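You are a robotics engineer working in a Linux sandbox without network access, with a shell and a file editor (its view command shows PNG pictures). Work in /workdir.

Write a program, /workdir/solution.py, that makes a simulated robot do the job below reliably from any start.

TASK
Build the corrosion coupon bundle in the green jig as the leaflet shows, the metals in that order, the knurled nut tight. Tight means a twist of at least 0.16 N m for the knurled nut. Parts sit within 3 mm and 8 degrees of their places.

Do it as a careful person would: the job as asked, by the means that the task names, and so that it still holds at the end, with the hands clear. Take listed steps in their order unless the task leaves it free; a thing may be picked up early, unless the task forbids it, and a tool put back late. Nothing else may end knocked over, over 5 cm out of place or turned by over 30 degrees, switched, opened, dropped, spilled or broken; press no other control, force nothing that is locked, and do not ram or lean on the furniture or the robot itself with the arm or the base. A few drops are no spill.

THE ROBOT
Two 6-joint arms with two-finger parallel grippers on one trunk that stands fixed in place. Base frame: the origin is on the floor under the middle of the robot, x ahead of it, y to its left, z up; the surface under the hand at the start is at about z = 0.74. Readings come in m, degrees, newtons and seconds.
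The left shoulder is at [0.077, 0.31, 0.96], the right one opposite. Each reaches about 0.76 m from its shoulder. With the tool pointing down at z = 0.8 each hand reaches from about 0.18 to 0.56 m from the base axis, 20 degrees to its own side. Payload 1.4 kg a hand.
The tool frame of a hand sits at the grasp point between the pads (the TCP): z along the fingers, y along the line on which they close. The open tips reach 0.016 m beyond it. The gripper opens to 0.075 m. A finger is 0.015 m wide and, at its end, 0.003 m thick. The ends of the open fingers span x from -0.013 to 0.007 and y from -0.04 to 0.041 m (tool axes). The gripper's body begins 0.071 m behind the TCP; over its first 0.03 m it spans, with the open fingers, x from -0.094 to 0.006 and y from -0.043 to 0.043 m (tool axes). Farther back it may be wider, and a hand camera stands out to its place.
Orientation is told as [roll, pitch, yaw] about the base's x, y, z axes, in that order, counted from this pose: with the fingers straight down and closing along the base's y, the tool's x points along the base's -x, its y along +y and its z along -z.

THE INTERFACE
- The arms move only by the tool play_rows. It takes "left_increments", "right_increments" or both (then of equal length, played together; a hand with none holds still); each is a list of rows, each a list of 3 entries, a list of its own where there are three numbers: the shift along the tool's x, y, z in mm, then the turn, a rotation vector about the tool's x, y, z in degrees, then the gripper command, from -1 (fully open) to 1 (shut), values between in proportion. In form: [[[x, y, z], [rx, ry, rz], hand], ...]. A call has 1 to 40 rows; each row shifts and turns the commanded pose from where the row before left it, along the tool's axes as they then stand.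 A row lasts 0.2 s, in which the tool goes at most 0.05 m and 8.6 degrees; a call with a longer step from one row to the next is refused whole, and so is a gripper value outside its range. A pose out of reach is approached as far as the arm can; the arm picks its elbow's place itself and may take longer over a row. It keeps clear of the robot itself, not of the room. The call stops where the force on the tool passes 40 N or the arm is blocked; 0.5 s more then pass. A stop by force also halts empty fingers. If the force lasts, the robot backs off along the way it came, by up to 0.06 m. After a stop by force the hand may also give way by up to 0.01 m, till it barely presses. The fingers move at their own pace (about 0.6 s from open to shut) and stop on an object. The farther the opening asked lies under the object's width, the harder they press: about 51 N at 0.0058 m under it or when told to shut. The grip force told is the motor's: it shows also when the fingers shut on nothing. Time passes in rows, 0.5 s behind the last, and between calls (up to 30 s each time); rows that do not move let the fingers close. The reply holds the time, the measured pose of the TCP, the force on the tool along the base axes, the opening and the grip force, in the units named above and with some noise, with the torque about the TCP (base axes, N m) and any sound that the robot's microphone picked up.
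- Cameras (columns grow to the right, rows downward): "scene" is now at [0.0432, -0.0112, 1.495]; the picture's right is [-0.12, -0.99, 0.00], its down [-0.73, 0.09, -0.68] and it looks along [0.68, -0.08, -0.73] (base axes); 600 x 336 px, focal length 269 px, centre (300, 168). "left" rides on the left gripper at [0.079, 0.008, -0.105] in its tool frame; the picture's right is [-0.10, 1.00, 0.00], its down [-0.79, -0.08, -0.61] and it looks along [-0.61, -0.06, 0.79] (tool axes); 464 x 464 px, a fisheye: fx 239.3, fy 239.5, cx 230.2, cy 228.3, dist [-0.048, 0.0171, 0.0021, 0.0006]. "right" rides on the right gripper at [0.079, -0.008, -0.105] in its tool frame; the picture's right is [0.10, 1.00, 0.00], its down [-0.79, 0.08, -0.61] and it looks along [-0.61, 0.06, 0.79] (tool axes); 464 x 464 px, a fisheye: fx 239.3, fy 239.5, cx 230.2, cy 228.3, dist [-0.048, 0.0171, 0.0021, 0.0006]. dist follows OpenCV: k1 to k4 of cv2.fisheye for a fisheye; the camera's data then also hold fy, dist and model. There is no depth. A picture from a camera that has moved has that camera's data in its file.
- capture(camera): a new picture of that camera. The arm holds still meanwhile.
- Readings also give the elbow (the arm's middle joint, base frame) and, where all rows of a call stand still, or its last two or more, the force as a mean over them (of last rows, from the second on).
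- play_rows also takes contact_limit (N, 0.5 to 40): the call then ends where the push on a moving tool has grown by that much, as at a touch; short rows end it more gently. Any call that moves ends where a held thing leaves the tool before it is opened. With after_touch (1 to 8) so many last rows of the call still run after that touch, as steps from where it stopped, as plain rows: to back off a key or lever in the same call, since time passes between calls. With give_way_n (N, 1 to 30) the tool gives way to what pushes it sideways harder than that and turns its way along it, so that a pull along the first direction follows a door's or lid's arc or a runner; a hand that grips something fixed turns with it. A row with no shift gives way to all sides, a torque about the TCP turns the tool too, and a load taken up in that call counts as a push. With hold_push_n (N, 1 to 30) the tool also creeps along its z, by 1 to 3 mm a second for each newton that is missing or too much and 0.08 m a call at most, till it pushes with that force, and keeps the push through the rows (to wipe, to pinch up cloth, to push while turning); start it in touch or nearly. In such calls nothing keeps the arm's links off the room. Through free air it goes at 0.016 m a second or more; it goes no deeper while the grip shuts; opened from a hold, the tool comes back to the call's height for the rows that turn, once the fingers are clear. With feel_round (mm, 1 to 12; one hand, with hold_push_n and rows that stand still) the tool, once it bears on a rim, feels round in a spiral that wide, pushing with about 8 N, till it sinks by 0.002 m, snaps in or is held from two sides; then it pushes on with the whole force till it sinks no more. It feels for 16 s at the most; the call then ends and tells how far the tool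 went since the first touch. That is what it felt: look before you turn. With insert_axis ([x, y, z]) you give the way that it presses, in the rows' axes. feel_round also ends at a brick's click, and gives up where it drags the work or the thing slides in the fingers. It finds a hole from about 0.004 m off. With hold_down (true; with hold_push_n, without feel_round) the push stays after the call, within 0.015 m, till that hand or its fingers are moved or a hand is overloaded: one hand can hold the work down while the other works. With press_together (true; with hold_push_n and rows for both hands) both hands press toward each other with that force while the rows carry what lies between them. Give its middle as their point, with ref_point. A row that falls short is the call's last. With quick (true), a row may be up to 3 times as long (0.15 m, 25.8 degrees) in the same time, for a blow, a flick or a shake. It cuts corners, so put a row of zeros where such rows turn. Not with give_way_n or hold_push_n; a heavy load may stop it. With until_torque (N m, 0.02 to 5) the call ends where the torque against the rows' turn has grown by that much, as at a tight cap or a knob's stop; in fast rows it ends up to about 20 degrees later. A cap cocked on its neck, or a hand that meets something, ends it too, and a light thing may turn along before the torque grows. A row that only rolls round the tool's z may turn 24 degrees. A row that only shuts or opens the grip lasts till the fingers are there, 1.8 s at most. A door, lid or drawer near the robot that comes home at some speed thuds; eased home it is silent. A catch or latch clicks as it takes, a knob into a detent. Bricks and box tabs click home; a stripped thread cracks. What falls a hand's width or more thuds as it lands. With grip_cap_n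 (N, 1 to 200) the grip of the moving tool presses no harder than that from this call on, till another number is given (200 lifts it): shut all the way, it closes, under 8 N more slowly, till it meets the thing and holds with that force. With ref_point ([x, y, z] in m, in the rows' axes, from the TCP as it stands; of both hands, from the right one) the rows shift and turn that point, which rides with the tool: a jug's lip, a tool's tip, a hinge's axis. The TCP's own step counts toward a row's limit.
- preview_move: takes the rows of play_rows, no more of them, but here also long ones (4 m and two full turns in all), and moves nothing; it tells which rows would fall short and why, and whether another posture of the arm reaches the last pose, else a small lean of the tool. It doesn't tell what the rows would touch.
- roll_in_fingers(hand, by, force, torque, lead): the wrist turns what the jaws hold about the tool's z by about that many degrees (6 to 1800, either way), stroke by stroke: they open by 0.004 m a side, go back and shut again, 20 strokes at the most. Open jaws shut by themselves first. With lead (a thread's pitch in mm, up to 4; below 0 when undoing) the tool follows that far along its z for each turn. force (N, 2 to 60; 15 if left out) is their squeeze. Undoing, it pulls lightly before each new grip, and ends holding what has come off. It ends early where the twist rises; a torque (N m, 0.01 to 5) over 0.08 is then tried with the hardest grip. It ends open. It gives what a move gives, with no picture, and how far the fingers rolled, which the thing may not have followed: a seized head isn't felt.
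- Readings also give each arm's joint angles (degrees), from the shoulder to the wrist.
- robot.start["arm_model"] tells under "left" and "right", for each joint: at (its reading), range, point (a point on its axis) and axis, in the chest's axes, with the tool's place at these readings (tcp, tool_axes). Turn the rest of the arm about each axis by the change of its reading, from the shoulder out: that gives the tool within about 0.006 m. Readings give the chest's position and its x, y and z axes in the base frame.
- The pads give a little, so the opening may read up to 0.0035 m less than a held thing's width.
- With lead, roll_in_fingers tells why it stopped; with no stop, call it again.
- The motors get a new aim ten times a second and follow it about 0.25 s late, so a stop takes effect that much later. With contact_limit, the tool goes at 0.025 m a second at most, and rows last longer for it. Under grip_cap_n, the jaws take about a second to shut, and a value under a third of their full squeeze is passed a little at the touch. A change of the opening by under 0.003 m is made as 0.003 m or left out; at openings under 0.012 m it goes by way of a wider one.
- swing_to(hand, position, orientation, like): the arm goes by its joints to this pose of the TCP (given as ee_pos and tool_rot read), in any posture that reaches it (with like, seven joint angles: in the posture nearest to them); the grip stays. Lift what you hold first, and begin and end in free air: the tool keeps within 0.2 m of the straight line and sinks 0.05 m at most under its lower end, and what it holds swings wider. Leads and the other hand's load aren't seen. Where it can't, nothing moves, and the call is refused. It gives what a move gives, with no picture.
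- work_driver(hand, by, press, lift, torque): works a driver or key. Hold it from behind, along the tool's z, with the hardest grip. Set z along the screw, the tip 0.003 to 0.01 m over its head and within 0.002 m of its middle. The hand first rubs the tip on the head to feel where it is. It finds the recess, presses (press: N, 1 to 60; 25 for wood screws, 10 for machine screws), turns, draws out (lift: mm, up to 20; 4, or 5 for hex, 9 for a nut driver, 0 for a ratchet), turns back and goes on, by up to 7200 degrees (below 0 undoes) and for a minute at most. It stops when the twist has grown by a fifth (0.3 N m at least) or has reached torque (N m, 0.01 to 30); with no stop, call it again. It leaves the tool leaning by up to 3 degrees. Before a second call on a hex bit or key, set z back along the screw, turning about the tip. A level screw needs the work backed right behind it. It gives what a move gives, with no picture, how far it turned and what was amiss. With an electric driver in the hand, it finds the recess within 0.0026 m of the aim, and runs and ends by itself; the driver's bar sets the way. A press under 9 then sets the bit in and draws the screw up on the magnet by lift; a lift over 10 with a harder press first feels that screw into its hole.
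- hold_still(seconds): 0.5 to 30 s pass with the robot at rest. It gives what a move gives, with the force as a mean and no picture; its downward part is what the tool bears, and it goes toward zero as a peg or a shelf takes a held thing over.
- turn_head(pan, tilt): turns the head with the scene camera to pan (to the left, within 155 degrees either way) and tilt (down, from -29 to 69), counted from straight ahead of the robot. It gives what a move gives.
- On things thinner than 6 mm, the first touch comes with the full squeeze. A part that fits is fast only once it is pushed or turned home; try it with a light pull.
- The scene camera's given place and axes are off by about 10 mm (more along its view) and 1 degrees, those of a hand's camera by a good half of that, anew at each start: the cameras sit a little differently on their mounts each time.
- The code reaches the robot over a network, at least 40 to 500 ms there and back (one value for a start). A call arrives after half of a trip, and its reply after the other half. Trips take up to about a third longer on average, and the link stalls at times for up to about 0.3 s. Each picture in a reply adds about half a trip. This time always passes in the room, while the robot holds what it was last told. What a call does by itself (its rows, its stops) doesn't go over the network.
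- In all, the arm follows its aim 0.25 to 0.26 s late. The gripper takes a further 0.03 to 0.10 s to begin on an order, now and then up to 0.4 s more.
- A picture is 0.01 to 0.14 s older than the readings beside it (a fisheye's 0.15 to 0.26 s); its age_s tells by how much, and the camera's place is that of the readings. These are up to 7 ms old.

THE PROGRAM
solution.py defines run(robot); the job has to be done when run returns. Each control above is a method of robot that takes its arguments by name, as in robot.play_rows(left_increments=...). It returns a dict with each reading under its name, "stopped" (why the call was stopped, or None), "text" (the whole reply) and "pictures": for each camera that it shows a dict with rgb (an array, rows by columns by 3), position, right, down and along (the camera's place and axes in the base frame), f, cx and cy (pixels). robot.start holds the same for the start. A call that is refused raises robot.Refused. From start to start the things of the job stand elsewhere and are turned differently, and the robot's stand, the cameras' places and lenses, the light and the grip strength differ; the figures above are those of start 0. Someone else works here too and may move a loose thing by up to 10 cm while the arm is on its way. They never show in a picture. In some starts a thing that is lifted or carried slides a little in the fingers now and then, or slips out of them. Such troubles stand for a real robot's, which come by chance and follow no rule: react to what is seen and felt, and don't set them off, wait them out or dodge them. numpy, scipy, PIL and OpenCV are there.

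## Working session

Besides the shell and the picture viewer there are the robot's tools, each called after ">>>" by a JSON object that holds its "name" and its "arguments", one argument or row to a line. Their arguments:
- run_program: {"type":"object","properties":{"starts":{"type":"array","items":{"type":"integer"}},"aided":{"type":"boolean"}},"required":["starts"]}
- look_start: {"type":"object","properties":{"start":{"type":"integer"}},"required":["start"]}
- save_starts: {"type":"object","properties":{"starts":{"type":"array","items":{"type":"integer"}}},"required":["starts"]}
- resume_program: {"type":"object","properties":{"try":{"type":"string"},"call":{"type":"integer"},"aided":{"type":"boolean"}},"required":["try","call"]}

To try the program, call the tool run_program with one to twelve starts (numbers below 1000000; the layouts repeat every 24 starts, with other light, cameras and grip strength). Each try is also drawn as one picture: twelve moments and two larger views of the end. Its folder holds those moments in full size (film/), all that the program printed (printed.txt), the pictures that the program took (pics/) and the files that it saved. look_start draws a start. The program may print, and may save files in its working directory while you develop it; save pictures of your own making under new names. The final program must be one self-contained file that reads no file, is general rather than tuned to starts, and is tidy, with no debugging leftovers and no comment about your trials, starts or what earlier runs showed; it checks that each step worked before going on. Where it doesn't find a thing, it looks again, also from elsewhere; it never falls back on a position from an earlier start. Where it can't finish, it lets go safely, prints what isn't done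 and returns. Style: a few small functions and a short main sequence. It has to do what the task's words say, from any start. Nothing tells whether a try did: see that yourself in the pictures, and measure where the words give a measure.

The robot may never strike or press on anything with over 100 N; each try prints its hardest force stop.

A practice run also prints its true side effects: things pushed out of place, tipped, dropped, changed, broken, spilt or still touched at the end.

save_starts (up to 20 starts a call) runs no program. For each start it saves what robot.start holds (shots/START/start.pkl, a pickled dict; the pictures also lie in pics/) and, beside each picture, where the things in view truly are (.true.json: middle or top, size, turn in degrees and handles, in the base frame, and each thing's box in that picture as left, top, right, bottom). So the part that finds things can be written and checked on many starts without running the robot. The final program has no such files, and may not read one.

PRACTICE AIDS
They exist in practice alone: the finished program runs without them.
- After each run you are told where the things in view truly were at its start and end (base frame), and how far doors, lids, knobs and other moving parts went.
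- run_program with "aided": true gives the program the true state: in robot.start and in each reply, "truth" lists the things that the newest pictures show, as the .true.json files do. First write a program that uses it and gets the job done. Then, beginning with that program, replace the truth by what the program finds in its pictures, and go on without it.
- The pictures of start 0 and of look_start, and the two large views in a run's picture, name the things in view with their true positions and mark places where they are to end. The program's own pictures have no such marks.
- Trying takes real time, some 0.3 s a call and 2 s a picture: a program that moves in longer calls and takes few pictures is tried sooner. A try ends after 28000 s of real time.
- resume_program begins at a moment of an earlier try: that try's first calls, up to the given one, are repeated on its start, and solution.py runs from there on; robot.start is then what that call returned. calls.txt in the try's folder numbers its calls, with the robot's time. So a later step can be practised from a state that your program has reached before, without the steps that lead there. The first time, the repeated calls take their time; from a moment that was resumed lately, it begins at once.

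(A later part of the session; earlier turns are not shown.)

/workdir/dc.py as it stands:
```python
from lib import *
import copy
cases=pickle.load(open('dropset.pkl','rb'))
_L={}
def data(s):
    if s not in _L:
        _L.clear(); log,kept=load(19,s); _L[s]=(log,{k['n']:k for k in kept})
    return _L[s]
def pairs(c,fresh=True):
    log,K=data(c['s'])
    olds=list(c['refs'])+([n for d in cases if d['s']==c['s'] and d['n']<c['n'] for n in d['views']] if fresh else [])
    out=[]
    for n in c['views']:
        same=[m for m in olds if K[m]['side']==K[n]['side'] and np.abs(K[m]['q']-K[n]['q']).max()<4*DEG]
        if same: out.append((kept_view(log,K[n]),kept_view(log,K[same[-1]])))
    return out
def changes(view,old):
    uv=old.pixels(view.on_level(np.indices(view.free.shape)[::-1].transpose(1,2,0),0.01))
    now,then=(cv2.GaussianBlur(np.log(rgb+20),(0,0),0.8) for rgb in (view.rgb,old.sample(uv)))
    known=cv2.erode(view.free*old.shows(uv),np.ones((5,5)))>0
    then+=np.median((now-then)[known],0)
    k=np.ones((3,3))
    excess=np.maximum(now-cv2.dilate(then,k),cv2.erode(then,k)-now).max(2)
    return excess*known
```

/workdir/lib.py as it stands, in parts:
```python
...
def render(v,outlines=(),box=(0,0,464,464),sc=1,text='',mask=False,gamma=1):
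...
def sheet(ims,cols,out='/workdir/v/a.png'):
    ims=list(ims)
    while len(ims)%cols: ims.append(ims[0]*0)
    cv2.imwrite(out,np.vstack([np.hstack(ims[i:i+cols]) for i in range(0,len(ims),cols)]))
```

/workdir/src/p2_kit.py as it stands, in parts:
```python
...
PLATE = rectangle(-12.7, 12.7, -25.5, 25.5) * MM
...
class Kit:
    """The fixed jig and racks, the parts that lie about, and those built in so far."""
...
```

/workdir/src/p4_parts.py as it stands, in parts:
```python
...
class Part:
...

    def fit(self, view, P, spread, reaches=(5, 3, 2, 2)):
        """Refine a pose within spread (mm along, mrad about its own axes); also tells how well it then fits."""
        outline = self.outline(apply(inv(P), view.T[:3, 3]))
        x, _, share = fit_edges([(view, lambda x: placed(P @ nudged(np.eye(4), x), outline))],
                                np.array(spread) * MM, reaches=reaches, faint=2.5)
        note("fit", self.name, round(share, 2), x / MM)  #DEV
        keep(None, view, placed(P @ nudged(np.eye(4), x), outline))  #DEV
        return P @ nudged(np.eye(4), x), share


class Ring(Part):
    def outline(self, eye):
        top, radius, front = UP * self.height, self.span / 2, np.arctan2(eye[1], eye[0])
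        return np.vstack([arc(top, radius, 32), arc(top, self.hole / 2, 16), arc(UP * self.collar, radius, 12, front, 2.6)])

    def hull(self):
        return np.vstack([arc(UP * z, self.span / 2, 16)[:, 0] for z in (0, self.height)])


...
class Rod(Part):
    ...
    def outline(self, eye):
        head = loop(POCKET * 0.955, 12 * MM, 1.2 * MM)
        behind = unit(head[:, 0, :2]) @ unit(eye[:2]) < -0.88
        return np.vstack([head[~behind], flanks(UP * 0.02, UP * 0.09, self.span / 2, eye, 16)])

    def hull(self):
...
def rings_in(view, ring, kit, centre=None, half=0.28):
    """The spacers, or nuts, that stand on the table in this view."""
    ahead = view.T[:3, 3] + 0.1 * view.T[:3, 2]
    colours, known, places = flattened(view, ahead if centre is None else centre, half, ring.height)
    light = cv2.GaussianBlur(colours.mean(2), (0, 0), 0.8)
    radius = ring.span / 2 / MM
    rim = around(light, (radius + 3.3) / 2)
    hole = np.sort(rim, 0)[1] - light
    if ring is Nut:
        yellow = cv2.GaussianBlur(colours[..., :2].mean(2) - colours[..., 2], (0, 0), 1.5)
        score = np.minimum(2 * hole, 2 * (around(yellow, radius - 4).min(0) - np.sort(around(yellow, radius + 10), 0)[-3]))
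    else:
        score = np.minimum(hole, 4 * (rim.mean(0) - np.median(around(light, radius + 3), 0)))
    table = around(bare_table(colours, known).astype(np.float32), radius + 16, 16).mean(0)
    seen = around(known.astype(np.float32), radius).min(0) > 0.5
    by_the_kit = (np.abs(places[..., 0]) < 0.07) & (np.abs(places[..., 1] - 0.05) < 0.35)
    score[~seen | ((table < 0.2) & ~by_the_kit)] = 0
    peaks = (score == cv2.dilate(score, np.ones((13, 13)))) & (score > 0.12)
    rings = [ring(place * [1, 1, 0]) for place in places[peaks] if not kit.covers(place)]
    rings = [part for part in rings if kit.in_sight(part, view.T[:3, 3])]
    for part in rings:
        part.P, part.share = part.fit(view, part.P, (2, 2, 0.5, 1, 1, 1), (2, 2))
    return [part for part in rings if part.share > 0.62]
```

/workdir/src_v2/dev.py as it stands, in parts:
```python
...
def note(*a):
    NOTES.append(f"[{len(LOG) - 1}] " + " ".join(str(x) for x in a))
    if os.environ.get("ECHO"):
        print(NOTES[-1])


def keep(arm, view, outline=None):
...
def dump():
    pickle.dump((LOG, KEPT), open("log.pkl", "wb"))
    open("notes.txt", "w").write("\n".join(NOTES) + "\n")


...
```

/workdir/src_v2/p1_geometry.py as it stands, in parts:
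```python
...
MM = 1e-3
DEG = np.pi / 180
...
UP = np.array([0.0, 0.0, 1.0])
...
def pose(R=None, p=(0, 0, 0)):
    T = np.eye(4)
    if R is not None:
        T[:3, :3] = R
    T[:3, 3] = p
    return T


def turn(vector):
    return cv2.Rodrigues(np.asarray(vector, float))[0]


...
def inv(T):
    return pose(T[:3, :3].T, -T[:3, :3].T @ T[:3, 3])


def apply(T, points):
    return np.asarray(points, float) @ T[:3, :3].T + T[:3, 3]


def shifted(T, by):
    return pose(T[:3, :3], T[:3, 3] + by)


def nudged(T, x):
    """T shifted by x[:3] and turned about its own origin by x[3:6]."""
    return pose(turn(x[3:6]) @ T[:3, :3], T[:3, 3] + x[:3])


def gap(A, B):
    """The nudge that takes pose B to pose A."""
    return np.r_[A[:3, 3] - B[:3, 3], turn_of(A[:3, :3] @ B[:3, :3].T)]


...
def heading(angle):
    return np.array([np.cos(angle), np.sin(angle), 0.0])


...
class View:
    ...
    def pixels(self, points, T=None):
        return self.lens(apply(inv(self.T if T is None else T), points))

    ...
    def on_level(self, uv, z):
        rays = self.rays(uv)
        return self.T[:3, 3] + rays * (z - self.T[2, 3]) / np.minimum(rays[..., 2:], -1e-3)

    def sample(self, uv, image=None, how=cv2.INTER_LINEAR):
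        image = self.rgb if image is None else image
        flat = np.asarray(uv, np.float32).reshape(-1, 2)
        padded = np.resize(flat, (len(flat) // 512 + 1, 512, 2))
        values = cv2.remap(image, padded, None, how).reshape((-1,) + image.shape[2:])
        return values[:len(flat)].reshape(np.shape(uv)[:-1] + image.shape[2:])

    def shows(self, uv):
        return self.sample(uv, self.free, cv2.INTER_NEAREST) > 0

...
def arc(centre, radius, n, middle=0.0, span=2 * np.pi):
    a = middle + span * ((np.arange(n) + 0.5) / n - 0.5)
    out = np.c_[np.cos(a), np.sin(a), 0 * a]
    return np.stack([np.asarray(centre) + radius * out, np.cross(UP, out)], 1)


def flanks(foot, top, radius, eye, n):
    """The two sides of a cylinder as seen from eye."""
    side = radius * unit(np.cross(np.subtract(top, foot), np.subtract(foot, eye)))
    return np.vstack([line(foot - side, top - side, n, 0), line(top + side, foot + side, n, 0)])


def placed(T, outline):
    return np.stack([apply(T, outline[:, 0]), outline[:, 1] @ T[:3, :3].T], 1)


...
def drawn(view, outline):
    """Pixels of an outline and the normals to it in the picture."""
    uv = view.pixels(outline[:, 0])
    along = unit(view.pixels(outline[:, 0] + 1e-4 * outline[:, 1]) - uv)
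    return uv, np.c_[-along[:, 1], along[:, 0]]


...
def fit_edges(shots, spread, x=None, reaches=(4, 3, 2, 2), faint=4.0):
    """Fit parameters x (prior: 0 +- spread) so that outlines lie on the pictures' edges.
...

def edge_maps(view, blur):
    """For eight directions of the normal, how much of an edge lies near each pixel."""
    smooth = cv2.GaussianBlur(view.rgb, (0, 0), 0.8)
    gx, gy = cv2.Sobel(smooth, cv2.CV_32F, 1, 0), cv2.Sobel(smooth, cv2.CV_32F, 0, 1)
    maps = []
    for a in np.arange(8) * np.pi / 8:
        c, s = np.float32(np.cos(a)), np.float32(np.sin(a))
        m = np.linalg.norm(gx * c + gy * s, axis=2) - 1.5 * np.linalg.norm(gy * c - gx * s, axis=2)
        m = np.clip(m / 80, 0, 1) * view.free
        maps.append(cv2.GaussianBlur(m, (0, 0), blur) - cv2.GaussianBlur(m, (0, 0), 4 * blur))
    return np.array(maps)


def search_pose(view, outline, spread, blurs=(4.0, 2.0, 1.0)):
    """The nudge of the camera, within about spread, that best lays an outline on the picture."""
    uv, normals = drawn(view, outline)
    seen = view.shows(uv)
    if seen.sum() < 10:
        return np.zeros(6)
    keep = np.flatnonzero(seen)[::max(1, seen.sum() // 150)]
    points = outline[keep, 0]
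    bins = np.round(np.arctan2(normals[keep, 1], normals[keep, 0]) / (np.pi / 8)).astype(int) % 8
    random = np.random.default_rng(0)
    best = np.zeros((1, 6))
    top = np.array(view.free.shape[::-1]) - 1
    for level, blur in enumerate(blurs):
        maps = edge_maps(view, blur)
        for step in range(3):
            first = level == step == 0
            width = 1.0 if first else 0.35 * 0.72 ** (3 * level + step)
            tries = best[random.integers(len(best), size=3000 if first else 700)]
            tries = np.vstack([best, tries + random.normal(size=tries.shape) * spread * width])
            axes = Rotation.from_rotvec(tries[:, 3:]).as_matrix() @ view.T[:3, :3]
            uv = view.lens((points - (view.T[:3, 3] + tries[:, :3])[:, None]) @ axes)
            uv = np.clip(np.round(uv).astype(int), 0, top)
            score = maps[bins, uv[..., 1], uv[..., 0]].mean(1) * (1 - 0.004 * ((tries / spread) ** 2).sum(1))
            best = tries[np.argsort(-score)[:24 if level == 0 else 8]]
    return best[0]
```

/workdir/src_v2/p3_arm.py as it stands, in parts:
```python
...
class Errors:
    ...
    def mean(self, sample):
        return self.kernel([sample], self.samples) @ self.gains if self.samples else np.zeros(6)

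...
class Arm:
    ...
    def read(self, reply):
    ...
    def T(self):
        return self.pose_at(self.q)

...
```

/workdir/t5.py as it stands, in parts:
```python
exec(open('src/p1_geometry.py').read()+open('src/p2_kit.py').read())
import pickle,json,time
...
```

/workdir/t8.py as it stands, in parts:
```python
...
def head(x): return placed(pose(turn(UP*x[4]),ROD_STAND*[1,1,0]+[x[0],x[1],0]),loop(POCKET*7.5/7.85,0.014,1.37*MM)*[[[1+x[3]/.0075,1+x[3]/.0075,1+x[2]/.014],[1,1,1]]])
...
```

View /workdir/v/a.png

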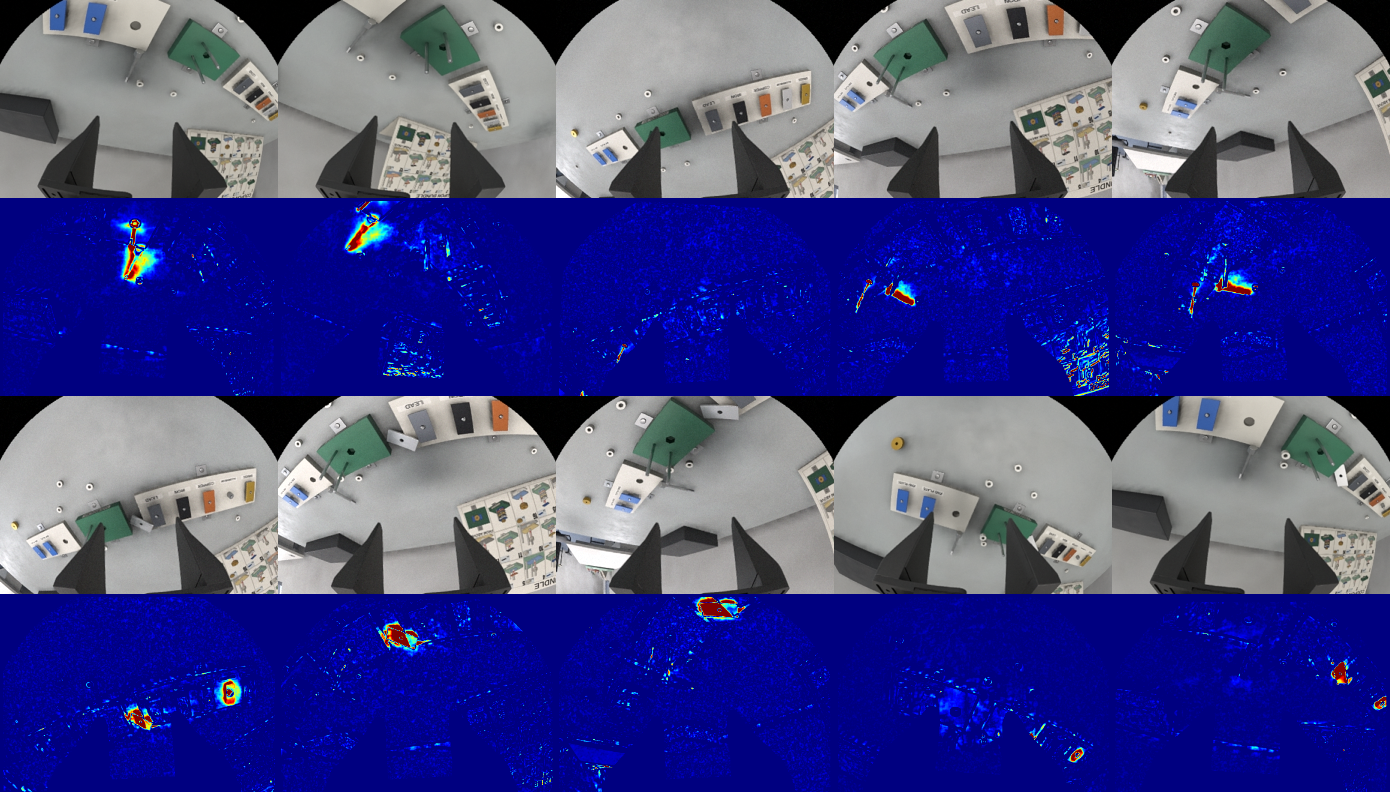

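```bash
cd /workdir && python - <<'EOF'
def sub(f,a,b):
    s=open(f).read(); assert s.count(a)==1,(f,a,s.count(a)); open(f,'w').write(s.replace(a,b))
s=open('src/p1_geometry.py').read()
a=s.index("def edge_maps(view, blur):")
s=s[:a]+'''def edge_maps(view, blur, where=1):
    """For eight directions of the normal, how much of an edge lies near each pixel."""
    smooth = cv2.GaussianBlur(view.rgb, (0, 0), 0.8)
    gx, gy = cv2.Sobel(smooth, cv2.CV_32F, 1, 0), cv2.Sobel(smooth, cv2.CV_32F, 0, 1)
    maps = []
    for a in np.arange(8) * np.pi / 8:
        c, s = np.float32(np.cos(a)), np.float32(np.sin(a))
        m = np.linalg.norm(gx * c + gy * s, axis=2) - 1.5 * np.linalg.norm(gy * c - gx * s, axis=2)
        m = np.clip(m / 80, 0, 1) * view.free * where
        maps.append(cv2.GaussianBlur(m, (0, 0), blur) - cv2.GaussianBlur(m, (0, 0), 4 * blur))
    return np.array(maps)


def on_edges(view, maps, outline, pivot, nudges):
    """How well an outline lies on the edge maps after each of these nudges about a pivot."""
    normals = drawn(view, outline)[1]
    bins = np.round(np.arctan2(normals[:, 1], normals[:, 0]) / (np.pi / 8)).astype(int) % 8
    turns = Rotation.from_rotvec(-nudges[:, 3:]).as_matrix()
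    uv = view.pixels((outline[:, 0] - pivot) @ turns + (pivot + nudges[:, :3])[:, None])
    uv = np.clip(np.round(uv).astype(int), 0, np.array(view.free.shape[::-1]) - 1)
    return maps[bins, uv[..., 1], uv[..., 0]].mean(1)


def search_pose(view, outline, spread, blurs=(4.0, 2.0, 1.0)):
    """The nudge of the camera, within about spread, that best lays an outline on the picture."""
    outline = outline[view.shows(view.pixels(outline[:, 0]))]
    if len(outline) < 10:
        return np.zeros(6)
    outline = outline[::max(1, len(outline) // 150)]
    random, best = np.random.default_rng(0), np.zeros((1, 6))
    for level, blur in enumerate(blurs):
        maps = edge_maps(view, blur)
        for step in range(3):
            first = level == step == 0
            width = 1.0 if first else 0.35 * 0.72 ** (3 * level + step)
            tries = best[random.integers(len(best), size=3000 if first else 700)]
            tries = np.vstack([best, tries + random.normal(size=tries.shape) * spread * width])
            score = on_edges(view, maps, outline, view.T[:3, 3], -tries) * (1 - 0.004 * ((tries / spread) ** 2).sum(1))
            best = tries[np.argsort(-score)[:24 if level == 0 else 8]]
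    return -gap(nudged(view.T, -best[0]), view.T) if False else best[0]
'''
s=s.replace("    return -gap(nudged(view.T, -best[0]), view.T) if False else best[0]\n","    return best[0]\n")
open('src/p1_geometry.py','w').write(s)

sub('src/p4_parts.py','''        top, radius, front = UP * self.height, self.span / 2, np.arctan2(eye[1], eye[0])
        return np.vstack([arc(top, radius, 32), arc(top, self.hole / 2, 16), arc(UP * self.collar, radius, 12, front, 2.6)])
''','''        radius, front = self.span / 2, np.arctan2(eye[1], eye[0])
        ends = UP * self.height, UP * self.collar
        near, far, bore = (*ends, ends[0]) if eye[2] > self.height / 2 else (*ends[::-1], 0 * UP)
        return np.vstack([arc(near, radius, 32), arc(bore, self.hole / 2, 16), arc(far, radius, 12, front, 2.6),
                          flanks(near + (far - near) / 4, far, radius, eye, 3)])

    def rests(self):
        lying = [turn(UP * yaw) @ turn([0, np.pi / 2, 0]) for yaw in np.arange(0, 360, 30) * DEG]
        return [np.eye(3)] + (lying + [turn([np.pi, 0, 0])] if self.collar else lying[:6])
''')
sub('src/p4_parts.py','''    def hull(self):
        return np.vstack([np.c_[PLATE''','''    def rests(self):
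        slopes = [np.eye(3)] + [turn(heading(a * DEG) * 0.5) for a in (0, 90, 180, 270)]
        return [turn(UP * yaw) @ slope for yaw in np.arange(0, 180, 20) * DEG for slope in slopes]

    def hull(self):
        return np.vstack([np.c_[PLATE''')
sub('src/p4_parts.py','''        return np.vstack([head[~behind], flanks(UP * 0.02, UP * 0.09, self.span / 2, eye, 16)])
''','''        edges = [head[~behind], flanks(UP * 0.02, UP * 0.09, self.span / 2, eye, 16)]
        if eye[2] < 0.55 * np.linalg.norm(eye):
            front = np.arctan2(eye[1], eye[0])
            edges = [edges[0][::2], edges[1], flanks(UP * 0.002, UP * 0.01, 7 * MM, eye, 4),
                     arc(0 * UP, 7 * MM, 7, front, 2.6), arc(UP * self.height, 2.5 * MM, 4, front, 2.6)]
        return np.vstack(edges)

    def rests(self):
        return [np.eye(3)] + [turn(UP * yaw) @ turn([0, np.pi / 2, 0]) for yaw in np.arange(0, 360, 12) * DEG]
''')
EOF
cat > src/p4b_search.py <<'EOF'


# ---------------------------------------------------------------- a part that has gone astray

def changes(view, old):
    """From 0 to 1, how much each pixel differs from an earlier view from about the same place."""
    uv = old.pixels(view.on_level(np.indices(view.free.shape)[::-1].transpose(1, 2, 0), 0.01))
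    now, then = (cv2.GaussianBlur(np.log(rgb + 20), (0, 0), 0.8) for rgb in (view.rgb, old.sample(uv)))
    known = cv2.erode(view.free * old.shows(uv), np.ones((5, 5))) > 0
    then += np.median((now - then)[known], 0)
    excess = np.maximum(now - cv2.dilate(then, None), cv2.erode(then, None) - now).max(2)
    return cv2.dilate(np.clip(excess / 0.06 - 0.5, 0, 1) * known, np.ones((5, 5)))


def changed_places(views, changed, near):
    """Clusters of points over the table that look changed in most of the views; those by near come first."""
    steps = np.arange(-0.3, 0.3, 0.005)
    points = np.stack(np.meshgrid(near[0] + steps, near[1] + steps, np.r_[0.002:0.04:0.006, 0.05:0.1:0.012]), -1).reshape(-1, 3)
    votes, voters = np.zeros((2, len(points)))
    for view, change in zip(views, changed):
        uv = view.pixels(points)
        weight = view.shows(uv) / np.maximum(np.linalg.norm(points - view.T[:3, 3], axis=1) / 0.3, 1) ** 3
        votes, voters = votes + weight * view.sample(uv, change), voters + weight
    score = votes / (voters + 0.4)
    points, score = points[score > 0.45], score[score > 0.45]
    score -= np.linalg.norm(points - near * [1, 1, 0], axis=1) + 2 * points[:, 2]
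    while len(points):
        close = np.linalg.norm((points - points[score.argmax()])[:, :2], axis=1) < 0.03
        yield points[close][np.argsort(-score[close])[:150]]
        points, score = points[~close], score[~close]


def likely_poses(views, maps, part, cluster):
    """The few poses of a part, with its middle in a cluster of points, that suit the edge maps best."""
    def improved(P, level, nudges):
        middle = apply(P, UP * part.height / 2)
        score = sum(on_edges(view, edges[level], placed(P, part.outline(apply(inv(P), view.T[:3, 3]))[::2]), middle, nudges)
                    for view, edges in zip(views, maps))
        x = nudges[score.argmax()]
        P = nudged(shifted(P, -middle), np.zeros(6))
        return score.max(), pose(turn(x[3:]), middle + x[:3]) @ P

    random, spread = np.random.default_rng(0), np.array([4, 4, 4, 150, 150, 150]) * MM
    poses, centre = [], cluster.mean(0)
    for R in part.rests():
        nudges = random.normal(size=(250, 6)) * spread * 0.7
        nudges[:, :3] += cluster[random.integers(len(cluster), size=250)] - centre
        poses.append(improved(pose(R, centre - R @ UP * part.height / 2), 0, nudges))
    for level, width, kept in ((0, 1, 10), (0, 0.7, 7), (1, 0.5, 5), (1, 0.35, 4), (1, 0.25, 3), (1, 0.15, 3)):
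        poses = sorted(poses, key=lambda scored: -scored[0])[:kept]
        poses = [improved(P, level, random.normal(size=(200, 6)) * spread * width * random.random((200, 1)) * 1.6) for _, P in poses]
    return poses


def stray_pose(pairs, kit, part):
    """Where a part lies that was last known at part.P, from pairs of a new and an old view; None if it isn't seen."""
    views, changed = [view for view, _ in pairs], [changes(*pair) for pair in pairs]
    maps = [[edge_maps(view, blur, change) for blur in (2.5, 1.0)] for view, change in zip(views, changed)]
    taken = [apply(other.P, UP * other.height / 2) for other in kit.loose + kit.built if type(other) is type(part)]
    found = []
    for cluster, _ in zip(changed_places(views, changed, part.P[:3, 3]), range(8)):
        centre = cluster.mean(0)
        seeing = [k for k, view in enumerate(views) if view.shows(view.pixels(centre))]
        seeing = sorted(seeing, key=lambda k: np.linalg.norm(views[k].T[:3, 3] - centre))[:4]
        for score, P in likely_poses([views[k] for k in seeing], [maps[k] for k in seeing], part, cluster):
            P, share = part.fit([views[k] for k in seeing], P, (2, 2, 2, 80, 80, 80), (3, 2, 2))
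            found.append((score / (len(seeing) + 0.3), share, len(seeing), P))
    return sorted(found, key=lambda f: -f[0] * f[1])
EOF
python - <<'EOF'
import re
def sub(f,a,b):
    s=open(f).read(); assert s.count(a)==1,(f,a,s.count(a)); open(f,'w').write(s.replace(a,b))
sub('/workdir/src/p4_parts.py','''    def fit(self, view, P, spread, reaches=(5, 3, 2, 2)):
        """Refine a pose within spread (mm along, mrad about its own axes); also tells how well it then fits."""
        outline = self.outline(apply(inv(P), view.T[:3, 3]))
        x, _, share = fit_edges([(view, lambda x: placed(P @ nudged(np.eye(4), x), outline))],
                                np.array(spread) * MM, reaches=reaches, faint=2.5)
        note("fit", self.name, round(share, 2), x / MM)  #DEV
        keep(None, view, placed(P @ nudged(np.eye(4), x), outline))  #DEV
''','''    def fit(self, views, P, spread, reaches=(5, 3, 2, 2)):
        """Refine a pose within spread (mm along, mrad about its own axes); also tells how well it then fits."""
        outlines = [self.outline(apply(inv(P), view.T[:3, 3])) for view in views]
        shots = [(view, lambda x, edges=edges: placed(P @ nudged(np.eye(4), x), edges)) for view, edges in zip(views, outlines)]
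        x, _, share = fit_edges(shots, np.array(spread) * MM, reaches=reaches, faint=2.5)
        note("fit", self.name, round(share, 2), x / MM)  #DEV
        if len(views) == 1: keep(None, views[0], shots[0][1](x))  #DEV
''')
for f in ('p4_parts','p5_task','p6_nut'):
    s=open(f'/workdir/src/{f}.py').read(); s=s.replace('.fit(view,','.fit([view],'); open(f'/workdir/src/{f}.py','w').write(s)
EOF
cat > de.py <<'EOF'
from dc import *
import sys,time
def make(c):
    n=c['name']; return (Rod if 'rod' in n else Spacer if n=='spacer' else Nut if 'nut' in n else Plate)(c['where']*MM)
def one(i):
    c=cases[i]; ps=pairs(c); part=make(c); t=time.time()
    f=stray_pose(ps,Kit(),part)
    return i,f[:12],time.time()-t
if __name__=='__main__':
    from multiprocessing import Pool
    cv2.setNumThreads(1)
    idx=[i for i,c in enumerate(cases) if any(k in c['name'] for k in sys.argv[1].split(','))]
    with Pool(2) as p: R=p.map(one,idx,4)
    ims=[]
    for i,f,t in R:
        c=cases[i]; part=make(c)
        if not f: print(i,c['s'],c['name'],'NONE'); continue
        sc,share,n,P=f[0]; mid=apply(P,UP*part.height/2)
        other=[g for g in f if np.linalg.norm(apply(g[3],UP*part.height/2)-mid)>0.012][:1]
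        tr=c['true']
        print(i,c['s'],c['name'][:6],'sc %.3f sh %.2f n%d'%(sc,share,n),mid/MM,'tilt %.0f'%np.degrees(np.arccos(P[2,2])),'| next',['%.3f %.2f'%g[:2] for g in other],'| err',None if tr is None else ((np.array(tr['centre'])-c['jig']-mid)/MM,tr['tilt']),'%.0fs'%t)
        v=min([v for v,_ in pairs(c) if v.shows(v.pixels(mid))],key=lambda v:np.linalg.norm(v.T[:3,3]-mid))
        u=v.pixels(mid); h=60 if 'rod' in c['name'] else 40 if part.span>0.03 else 24
        ims.append(cv2.resize(render(v,[v.pixels(placed(P,part.outline(apply(inv(P),v.T[:3,3])))[::2,0])],(u[0]-h,u[1]-h,u[0]+h,u[1]+h),80/h,str(i)),(160,160)))
    sheet(ims,8); pickle.dump(R,open('/tmp/R_%s.pkl'%sys.argv[1][:3],'wb'))
EOF
export OMP_NUM_THREADS=1 OPENBLAS_NUM_THREADS=1; time python de.py coupon,plate | sed 's/array//; s/  */ /g'
```

```text
multiprocessing.pool.RemoteTraceback: 
"""
Traceback (most recent call last):
  File "/workdir/de.py", line 6, in one
    c=cases[i]; ps=pairs(c); part=make(c); t=time.time()
                                  ~~~~^^^
  File "/workdir/de.py", line 4, in make
    n=c['name']; return (Rod if 'rod' in n else Spacer if n=='spacer' else Nut if 'nut' in n else Plate)(c['where']*MM)
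                        ~~~~~~~~~~~~~~~~~~~~~~~~~~~~~~~~~~~~~~~~~~~~~~~~~~~~~~~~~~~~~~~~~~~~~~~~~~~~~~~~^^^^^^^^^^^^^^^
  File "solution.py", line 722, in __init__
    def fit(self, view, P, spread, reaches=(5, 3, 2, 2)):
    
AttributeError: 'Plate' object has no attribute 'name'
"""

The above exception was the direct cause of the following exception:

Traceback (most recent call last):
  File "/workdir/de.py", line 13, in <module>
    with Pool(2) as p: R=p.map(one,idx,4)
                         ~~~~~^^^^^^^^^^^
AttributeError: 'Plate' object has no attribute 'name'

real	0m1.168s
user	0m0.854s
sys	0m0.756s
```

View /workdir/v/a.png

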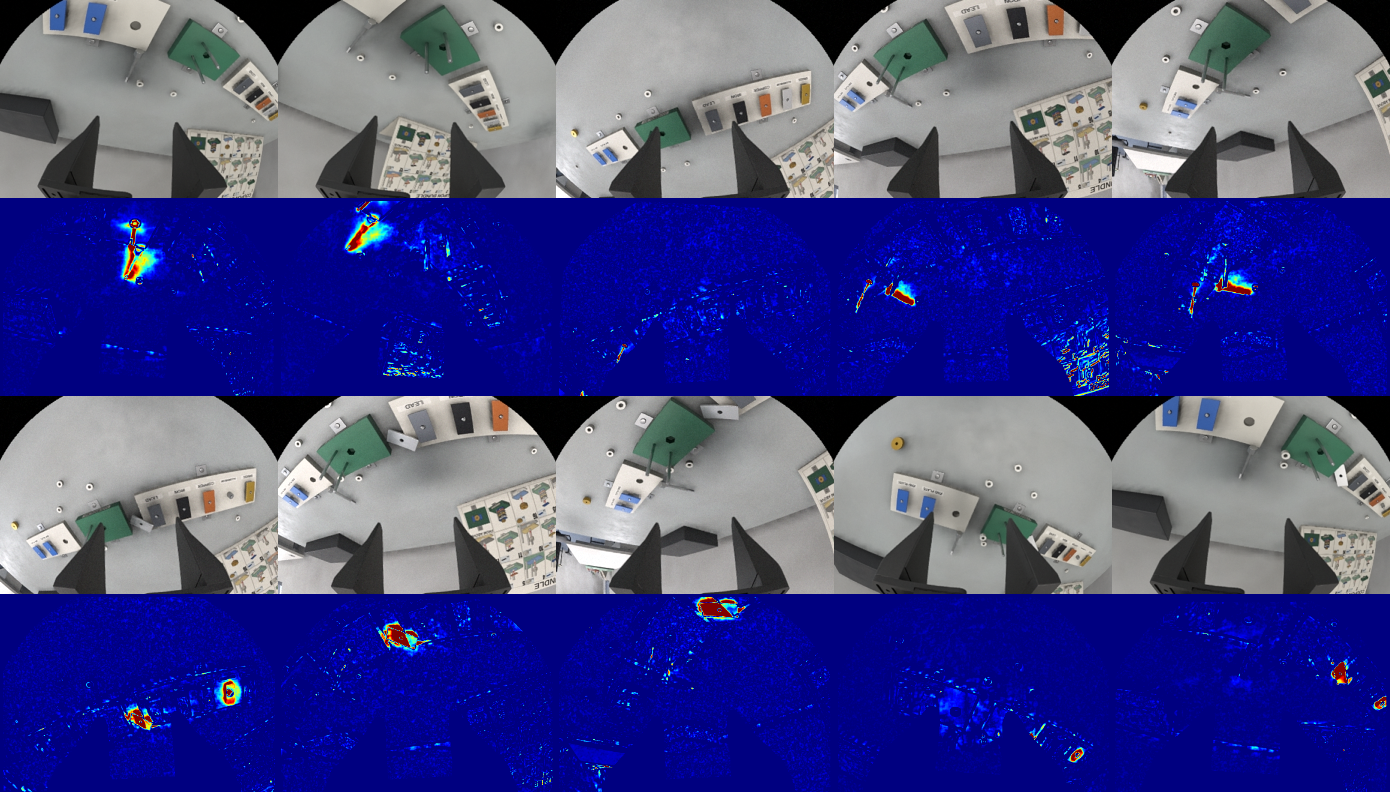

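```bash
cd /workdir && sed -i "s/(c\['where'\]\*MM)/(c['where']*MM,0,n)/" de.py && export OMP_NUM_THREADS=1 OPENBLAS_NUM_THREADS=1; time python de.py coupon,plate 2>&1 | sed 's/array//; s/  */ /g' | tail -45
```

```text
4 25 alumin sc 0.389 sh 0.74 n4 [22.8 81.7 12.2] tilt 23 | next ['0.331 0.55'] | err (([ 0.2, -0.7, 0.8]), 157) 5s
5 25 iron c sc 0.333 sh 0.86 n4 [ 4.7 118. 28. ] tilt 27 | next ['0.276 0.72'] | err (([-20.7, -52. , -13. ]), 32) 5s
6 25 brass sc 0.363 sh 0.78 n3 [ 25.7 304.5 14.6] tilt 0 | next ['0.259 0.63'] | err None 4s
7 25 copper sc 0.415 sh 0.86 n3 [-112.2 163.6 0.8] tilt 2 | next ['0.169 0.55'] | err None 4s
9 25 end pl sc 0.205 sh 0.46 n4 [ 0.4 -195.4 33.2] tilt 30 | next ['0.211 0.42'] | err None 5s
12 27 copper sc 0.324 sh 0.79 n4 [ -3.8 205.5 23.3] tilt 16 | next ['0.228 0.59'] | err (([-0.2, 0.5, 0.7]), 16) 5s
13 27 end pl sc 0.419 sh 0.83 n4 [ 1. -128.2 15.3] tilt 4 | next ['0.227 0.62'] | err (([0. , 0.2, 0.7]), 0) 5s
15 27 alumin sc 0.313 sh 0.72 n3 [ 93.6 232.4 4.1] tilt 2 | next ['0.160 0.84'] | err (([ 1.4, 0.6, -1.1]), 3) 4s
16 27 iron c sc 0.345 sh 0.81 n4 [22. 32.5 19.9] tilt 4 | next ['0.278 0.78'] | err (([-0. , -0.5, 2.1]), 180) 5s
19 27 end pl sc 0.316 sh 0.79 n4 [ 6.7 -105.7 16.9] tilt 8 | next ['0.136 0.48'] | err (([ 0.3, -0.3, 0.1]), 8) 4s
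24 29 brass sc 0.410 sh 0.87 n3 [-88.8 206.5 0.8] tilt 4 | next ['0.279 0.65'] | err (([-0.2, 0.5, 1.2]), 0) 4s
25 29 iron c sc 0.333 sh 0.95 n4 [-78.5 127. 0.6] tilt 1 | next ['0.215 0.67'] | err None 4s
26 29 alumin sc 0.350 sh 0.78 n4 [-67.9 216.7 10.9] tilt 15 | next ['0.149 0.56'] | err None 5s
28 29 copper sc 0.422 sh 0.89 n4 [-184.5 121.7 1.6] tilt 3 | next ['0.146 0.44'] | err None 5s
29 29 lead c sc 0.354 sh 0.82 n4 [-117.5 108.8 3.2] tilt 7 | next ['0.177 0.59'] | err None 5s
30 29 end pl sc 0.307 sh 0.77 n4 [ 20.3 -80.7 11.7] tilt 19 | next ['0.268 0.59'] | err None 5s
35 32 lead c sc 0.244 sh 0.81 n4 [-7.4 64.4 16.2] tilt 31 | next ['0.218 0.83'] | err (([ 0.4, 0.6, -0.2]), 32) 4s
36 32 iron c sc 0.429 sh 0.85 n4 [ 8.5 205.3 14.2] tilt 2 | next ['0.239 0.55'] | err None 4s
38 32 end pl sc 0.288 sh 0.78 n4 [ 15.6 -207.4 13.6] tilt 6 | next ['0.214 0.60'] | err None 4s
39 32 end pl sc 0.396 sh 0.86 n3 [ 14.1 -135.3 14.8] tilt 1 | next ['0.204 0.84'] | err None 4s
41 32 copper sc 0.361 sh 0.78 n4 [ 84.5 231.1 4. ] tilt 13 | next ['0.279 0.64'] | err None 5s
43 32 brass sc 0.382 sh 0.95 n4 [-87.1 206.8 3.3] tilt 3 | next [] | err None 5s
47 34 copper sc 0.322 sh 0.75 n4 [ 5.8 176.8 25.6] tilt 2 | next ['0.268 0.71'] | err None 5s
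48 34 lead c sc 0.255 sh 0.77 n4 [ 30.4 153.2 14.2] tilt 1 | next ['0.265 0.58'] | err None 4s
49 34 end pl sc 0.413 sh 0.83 n4 [ 1.6 -120.3 15.4] tilt 3 | next ['0.251 0.64'] | err None 4s
51 34 brass sc 0.385 sh 0.79 n4 [ 81.9 183.3 1.6] tilt 1 | next ['0.189 0.48'] | err None 4s
53 34 alumin sc 0.355 sh 0.72 n4 [ 21.4 155.7 19.1] tilt 2 | next ['0.172 0.69'] | err None 4s
56 36 alumin sc 0.385 sh 0.81 n3 [-83.3 214.1 3.7] tilt 3 | next ['0.197 0.45'] | err (([-0.7, -0.1, -0.7]), 176) 4s
58 36 end pl sc 0.185 sh 0.49 n3 [ 22.5 -255.4 -0.7] tilt 25 | next ['0.158 0.50'] | err None 4s
59 36 copper sc 0.374 sh 0.81 n4 [-76.2 156.1 1.3] tilt 3 | next ['0.205 0.65'] | err None 4s
60 36 end pl sc 0.347 sh 0.75 n4 [ 9.5 -45. 22.3] tilt 1 | next ['0.197 0.53'] | err None 4s
65 39 iron c sc 0.470 sh 0.87 n4 [-150.1 109.1 1.5] tilt 0 | next ['0.236 0.77'] | err None 5s
67 39 brass sc 0.421 sh 0.93 n3 [-99.8 300.5 1.6] tilt 2 | next ['0.255 0.71'] | err None 4s
69 39 end pl sc 0.371 sh 0.76 n4 [ 21. -82. 11.3] tilt 20 | next ['0.162 0.45'] | err None 5s
70 39 copper sc 0.408 sh 0.92 n4 [-118.1 137.7 3.7] tilt 5 | next ['0.182 0.62'] | err (([0.1, 0.3, 0.3]), 4) 5s
75 44 alumin sc 0.400 sh 0.74 n4 [18.2 74.9 19. ] tilt 6 | next ['0.261 0.62'] | err (([-0.2, 0.1, 0. ]), 8) 5s
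77 44 brass sc 0.424 sh 0.95 n4 [85.6 91.1 1.4] tilt 2 | next ['0.385 0.78'] | err None 5s
78 44 iron c sc 0.398 sh 0.81 n4 [ 5.2 155.2 15.1] tilt 0 | next ['0.230 0.66'] | err None 5s
79 44 copper sc 0.413 sh 0.83 n4 [-14.4 204. 15.6] tilt 1 | next ['0.186 0.41'] | err None 4s
81 44 end pl sc 0.287 sh 0.82 n4 [ 3.5 -202.9 20.8] tilt 27 | next ['0.260 0.82'] | err None 5s
real	1m35.791s
user	2m57.443s
sys	0m4.308s
```

View /workdir/v/a.png

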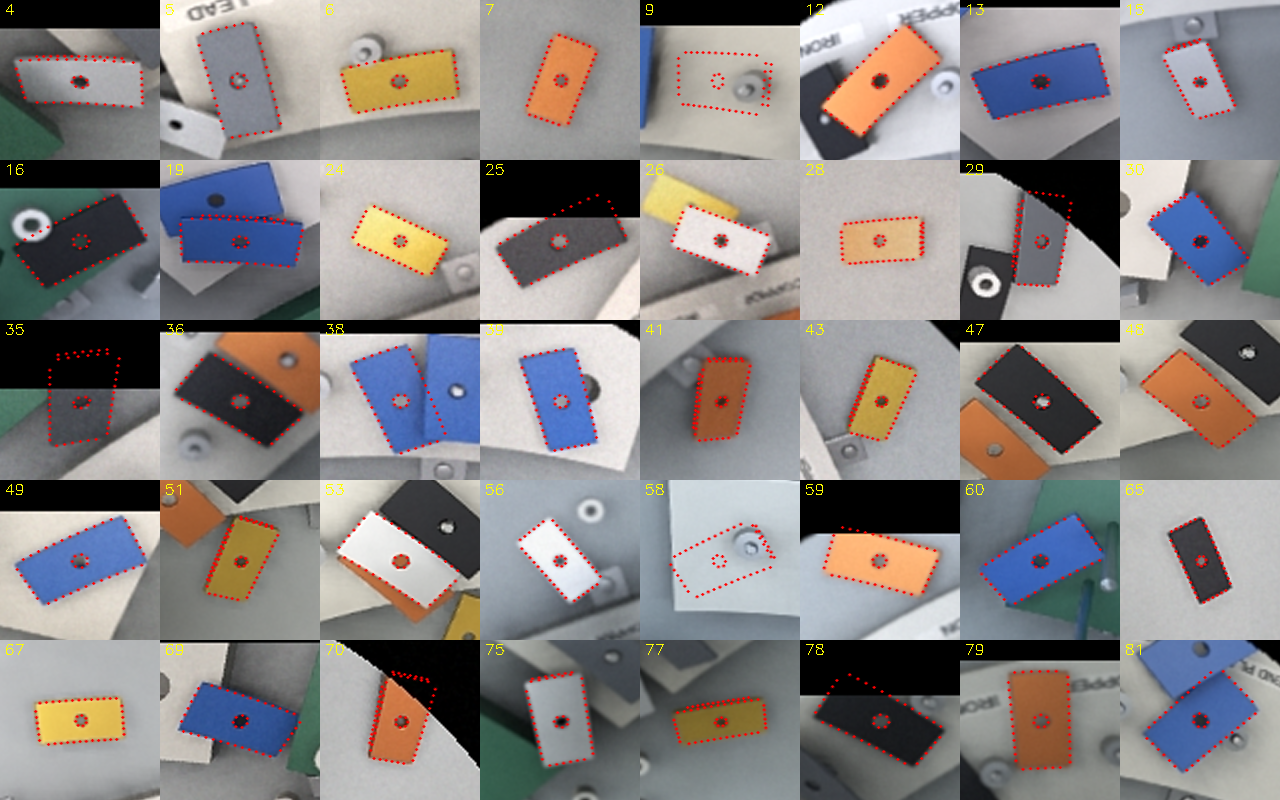

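```bash
cd /workdir && export OMP_NUM_THREADS=1 OPENBLAS_NUM_THREADS=1; python - <<'EOF'
from dc import *
ims=[]
for i in (9,58):
    c=cases[i]
    for v,o in sorted(pairs(c),key=lambda p:np.linalg.norm(p[0].T[:3,3]))[:4]:
        u=v.pixels(np.array([0,-0.02,0.03])); ims.append(render(v,[],(u[0]-80,u[1]-70,u[0]+80,u[1]+70),2,str(i)))
sheet(ims,4,'v/b.png')
EOF
python de.py spacer,nut,rod 2>&1 | sed 's/array//; s/  */ /g' | tail -48
```

```text
0 25 tie ro sc 0.236 sh 0.54 n4 [ 4.8 -126.5 49.6] tilt 4 | next ['0.151 0.62'] | err (([ 86.2, 24.5, -37.6]), 101) 4s
1 25 spacer sc 0.382 sh 0.94 n4 [ 67.6 -35. 3.8] tilt 1 | next ['0.117 0.95'] | err (([-0.6, -0. , 0.2]), 0) 3s
2 25 spacer sc 0.278 sh 0.83 n4 [ 35.7 -51.9 24.2] tilt 3 | next ['0.151 0.92'] | err (([ 0.3, -0.1, -0.2]), 0) 3s
3 25 spacer sc 0.373 sh 0.90 n4 [-130.4 -47.2 5.2] tilt 0 | next ['0.160 0.86'] | err (([-0.6, 0.2, -1.2]), 180) 3s
8 25 spacer sc 0.364 sh 0.93 n4 [ 92.8 -65.1 3.7] tilt 1 | next ['0.294 0.79'] | err None 2s
10 25 spacer sc 0.444 sh 0.92 n4 [31.7 49. 23.9] tilt 1 | next ['0.215 0.89'] | err None 3s
11 27 tie ro sc 0.203 sh 0.50 n4 [ 5.3 -127.3 48.7] tilt 3 | next ['0.130 0.60'] | err (([ 54.7, 207.3, -43.7]), 93) 4s
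14 27 spacer sc 0.424 sh 0.83 n4 [ 5. 28.6 24.5] tilt 20 | next ['0.134 0.94'] | err (([-1. , 0.4, -0.5]), 0) 3s
17 27 spacer sc 0.385 sh 0.93 n3 [-89.7 172.8 4.8] tilt 2 | next ['0.221 0.87'] | err (([-0.3, 0.2, -0.8]), 0) 2s
18 27 knurle sc 0.420 sh 1.00 n1 [-244. -283.9 10.8] tilt 4 | next ['0.309 0.53'] | err (([ 0. , 0.9, -4.8]), 0) 1s
20 27 spacer sc 0.428 sh 0.87 n4 [-92.3 -51.2 4.4] tilt 3 | next ['0.157 0.72'] | err (([ 0.3, 0.2, -0.4]), 0) 3s
21 27 spacer sc 0.266 sh 0.87 n4 [ -20.7 -180.4 18.7] tilt 6 | next ['0.137 0.88'] | err (([-0.3, 0.4, -0.7]), 0) 3s
22 29 tie ro sc 0.129 sh 0.62 n4 [ 73.2 -146.1 7.2] tilt 91 | next ['0.157 0.48'] | err (([ 2.8, -3.9, -2.2]), 93) 4s
23 29 spacer sc 0.361 sh 0.88 n4 [55.6 53.8 4.4] tilt 3 | next ['0.233 0.62'] | err (([-0.6, 0.2, -0.4]), 180) 2s
27 29 spacer sc 0.408 sh 0.87 n4 [-77.2 117.7 7.6] tilt 3 | next ['0.159 0.91'] | err None 3s
31 29 spacer sc 0.155 sh 0.78 n3 [ 6. -243.1 19.4] tilt 4 | next ['0.128 0.62'] | err None 2s
32 29 knurle sc 0.353 sh 0.79 n2 [ 117.5 -407.3 9.4] tilt 137 | next ['0.180 0.73'] | err None 1s
33 32 tie ro sc 0.179 sh 0.61 n3 [ -65.6 -151.7 11.6] tilt 103 | next ['0.167 0.48'] | err (([-1.4, 0.7, 1.4]), 103) 4s
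34 32 spacer sc 0.239 sh 0.59 n4 [ 27.2 -63.7 10. ] tilt 65 | next ['0.138 0.92'] | err (([-1.2, -0.3, -4. ]), 90) 2s
37 32 knurle sc 0.168 sh 0.76 n1 [ -18.7 -196.5 43.7] tilt 106 | next ['0.150 0.80'] | err None 1s
40 32 spacer sc 0.329 sh 0.93 n4 [ 105.8 -103. 3.7] tilt 1 | next ['0.147 0.53'] | err None 3s
42 32 spacer sc 0.141 sh 0.92 n4 [131.6 73.7 3.9] tilt 2 | next ['0.140 0.76'] | err None 3s
44 34 tie ro sc 0.177 sh 0.65 n4 [ 134. -126.3 2.8] tilt 94 | next ['0.216 0.50'] | err (([0. , 1.3, 2.2]), 93) 3s
45 34 spacer sc 0.413 sh 0.95 n4 [-76.5 65.9 4.7] tilt 1 | next ['0.189 0.97'] | err None 3s
46 34 knurle sc 0.159 sh 0.40 n4 [188.2 -67.9 42.3] tilt 169 | next ['0.147 0.34'] | err None 3s
50 34 spacer sc 0.343 sh 0.95 n4 [153. -74.2 3.7] tilt 0 | next ['0.186 0.87'] | err None 3s
52 34 spacer sc 0.198 sh 0.78 n3 [ 5.8 235.2 20. ] tilt 3 | next ['0.302 0.47'] | err None 1s
54 36 tie ro sc 0.192 sh 0.81 n4 [ 12.8 -99.6 60.1] tilt 0 | next ['0.182 0.57'] | err (([ 0.2, -0.4, 0.9]), 0) 4s
55 36 spacer sc 0.318 sh 0.96 n4 [-63.5 268.8 4.6] tilt 2 | next ['0.224 0.53'] | err (([-0.5, 0.2, -0.6]), 180) 3s
57 36 spacer sc 0.333 sh 0.89 n4 [146.4 -49.7 3.5] tilt 2 | next ['0.115 0.49'] | err None 2s
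61 36 spacer sc 0.328 sh 0.67 n4 [-44.4 124.6 19.8] tilt 26 | next ['0.137 0.92'] | err None 3s
62 36 knurle sc 0.295 sh 0.79 n4 [-2.8 -5.5 27.2] tilt 179 | next ['0.146 0.50'] | err None 3s
63 39 tie ro sc 0.190 sh 0.48 n4 [ 0.6 -121.1 46.8] tilt 12 | next ['0.147 0.58'] | err (([ 84.4, 101.1, -41.8]), 93) 4s
64 39 spacer sc 0.381 sh 0.92 n4 [52.6 65.4 4.2] tilt 1 | next ['0.165 0.68'] | err (([ 0.4, 0.6, -0.2]), 180) 3s
66 39 spacer sc 0.406 sh 0.91 n3 [ -93.1 -266.9 4.4] tilt 2 | next ['0.164 0.66'] | err None 2s
68 39 spacer sc 0.312 sh 0.88 n4 [ 26.1 -35.9 24.3] tilt 1 | next ['0.126 0.94'] | err None 3s
71 39 spacer sc 0.221 sh 0.89 n4 [125.3 17. 3.7] tilt 4 | next ['0.143 0.92'] | err None 2s
72 39 spacer sc 0.240 sh 0.92 n4 [52.6 65.5 4.1] tilt 0 | next ['0.174 0.81'] | err None 3s
73 44 tie ro sc 0.212 sh 0.46 n4 [ 9.8 -122.8 49.6] tilt 9 | next ['0.157 0.56'] | err (([ 81.2, 39.8, -44.6]), 93) 4s
74 44 knurle sc 0.340 sh 0.92 n4 [ 49.1 -310.3 6.2] tilt 1 | next [] | err (([-0.1, 0.3, -0.2]), 0) 2s
76 44 spacer sc 0.209 sh 0.93 n4 [74.1 35.4 4. ] tilt 2 | next ['0.226 0.67'] | err None 3s
80 44 spacer sc 0.191 sh 0.90 n3 [-92.4 -36.2 4.7] tilt 9 | next ['0.239 0.57'] | err None 3s
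82 44 spacer sc 0.265 sh 0.68 n4 [ 6. -242.7 19.3] tilt 65 | next ['0.189 0.55'] | err None 3s
83 44 spacer sc 0.405 sh 0.93 n4 [-76. -15.9 4.3] tilt 0 | next ['0.118 0.56'] | err None 3sTraceback (most recent call last):
  File "<stdin>", line 7, in <module>
  File "/workdir/lib.py", line 20, in sheet
    cv2.imwrite(out,np.vstack([np.hstack(ims[i:i+cols]) for i in range(0,len(ims),cols)]))
                    ~~~~~~~~~^^^^^^^^^^^^^^^^^^^^^^^^^^^^^^^^^^^^^^^^^^^^^^^^^^^^^^^^^^^^
    return _nx.concatenate(arrs, 0, dtype=dtype, casting=casting)
           ~~~~~~~~~~~~~~~^^^^^^^^^^^^^^^^^^^^^^^^^^^^^^^^^^^^^^^
ValueError: all the input array dimensions except for the concatenation axis must match exactly, but along dimension 1, the array at index 0 has size 1280 and the array at index 1 has size 1279
```

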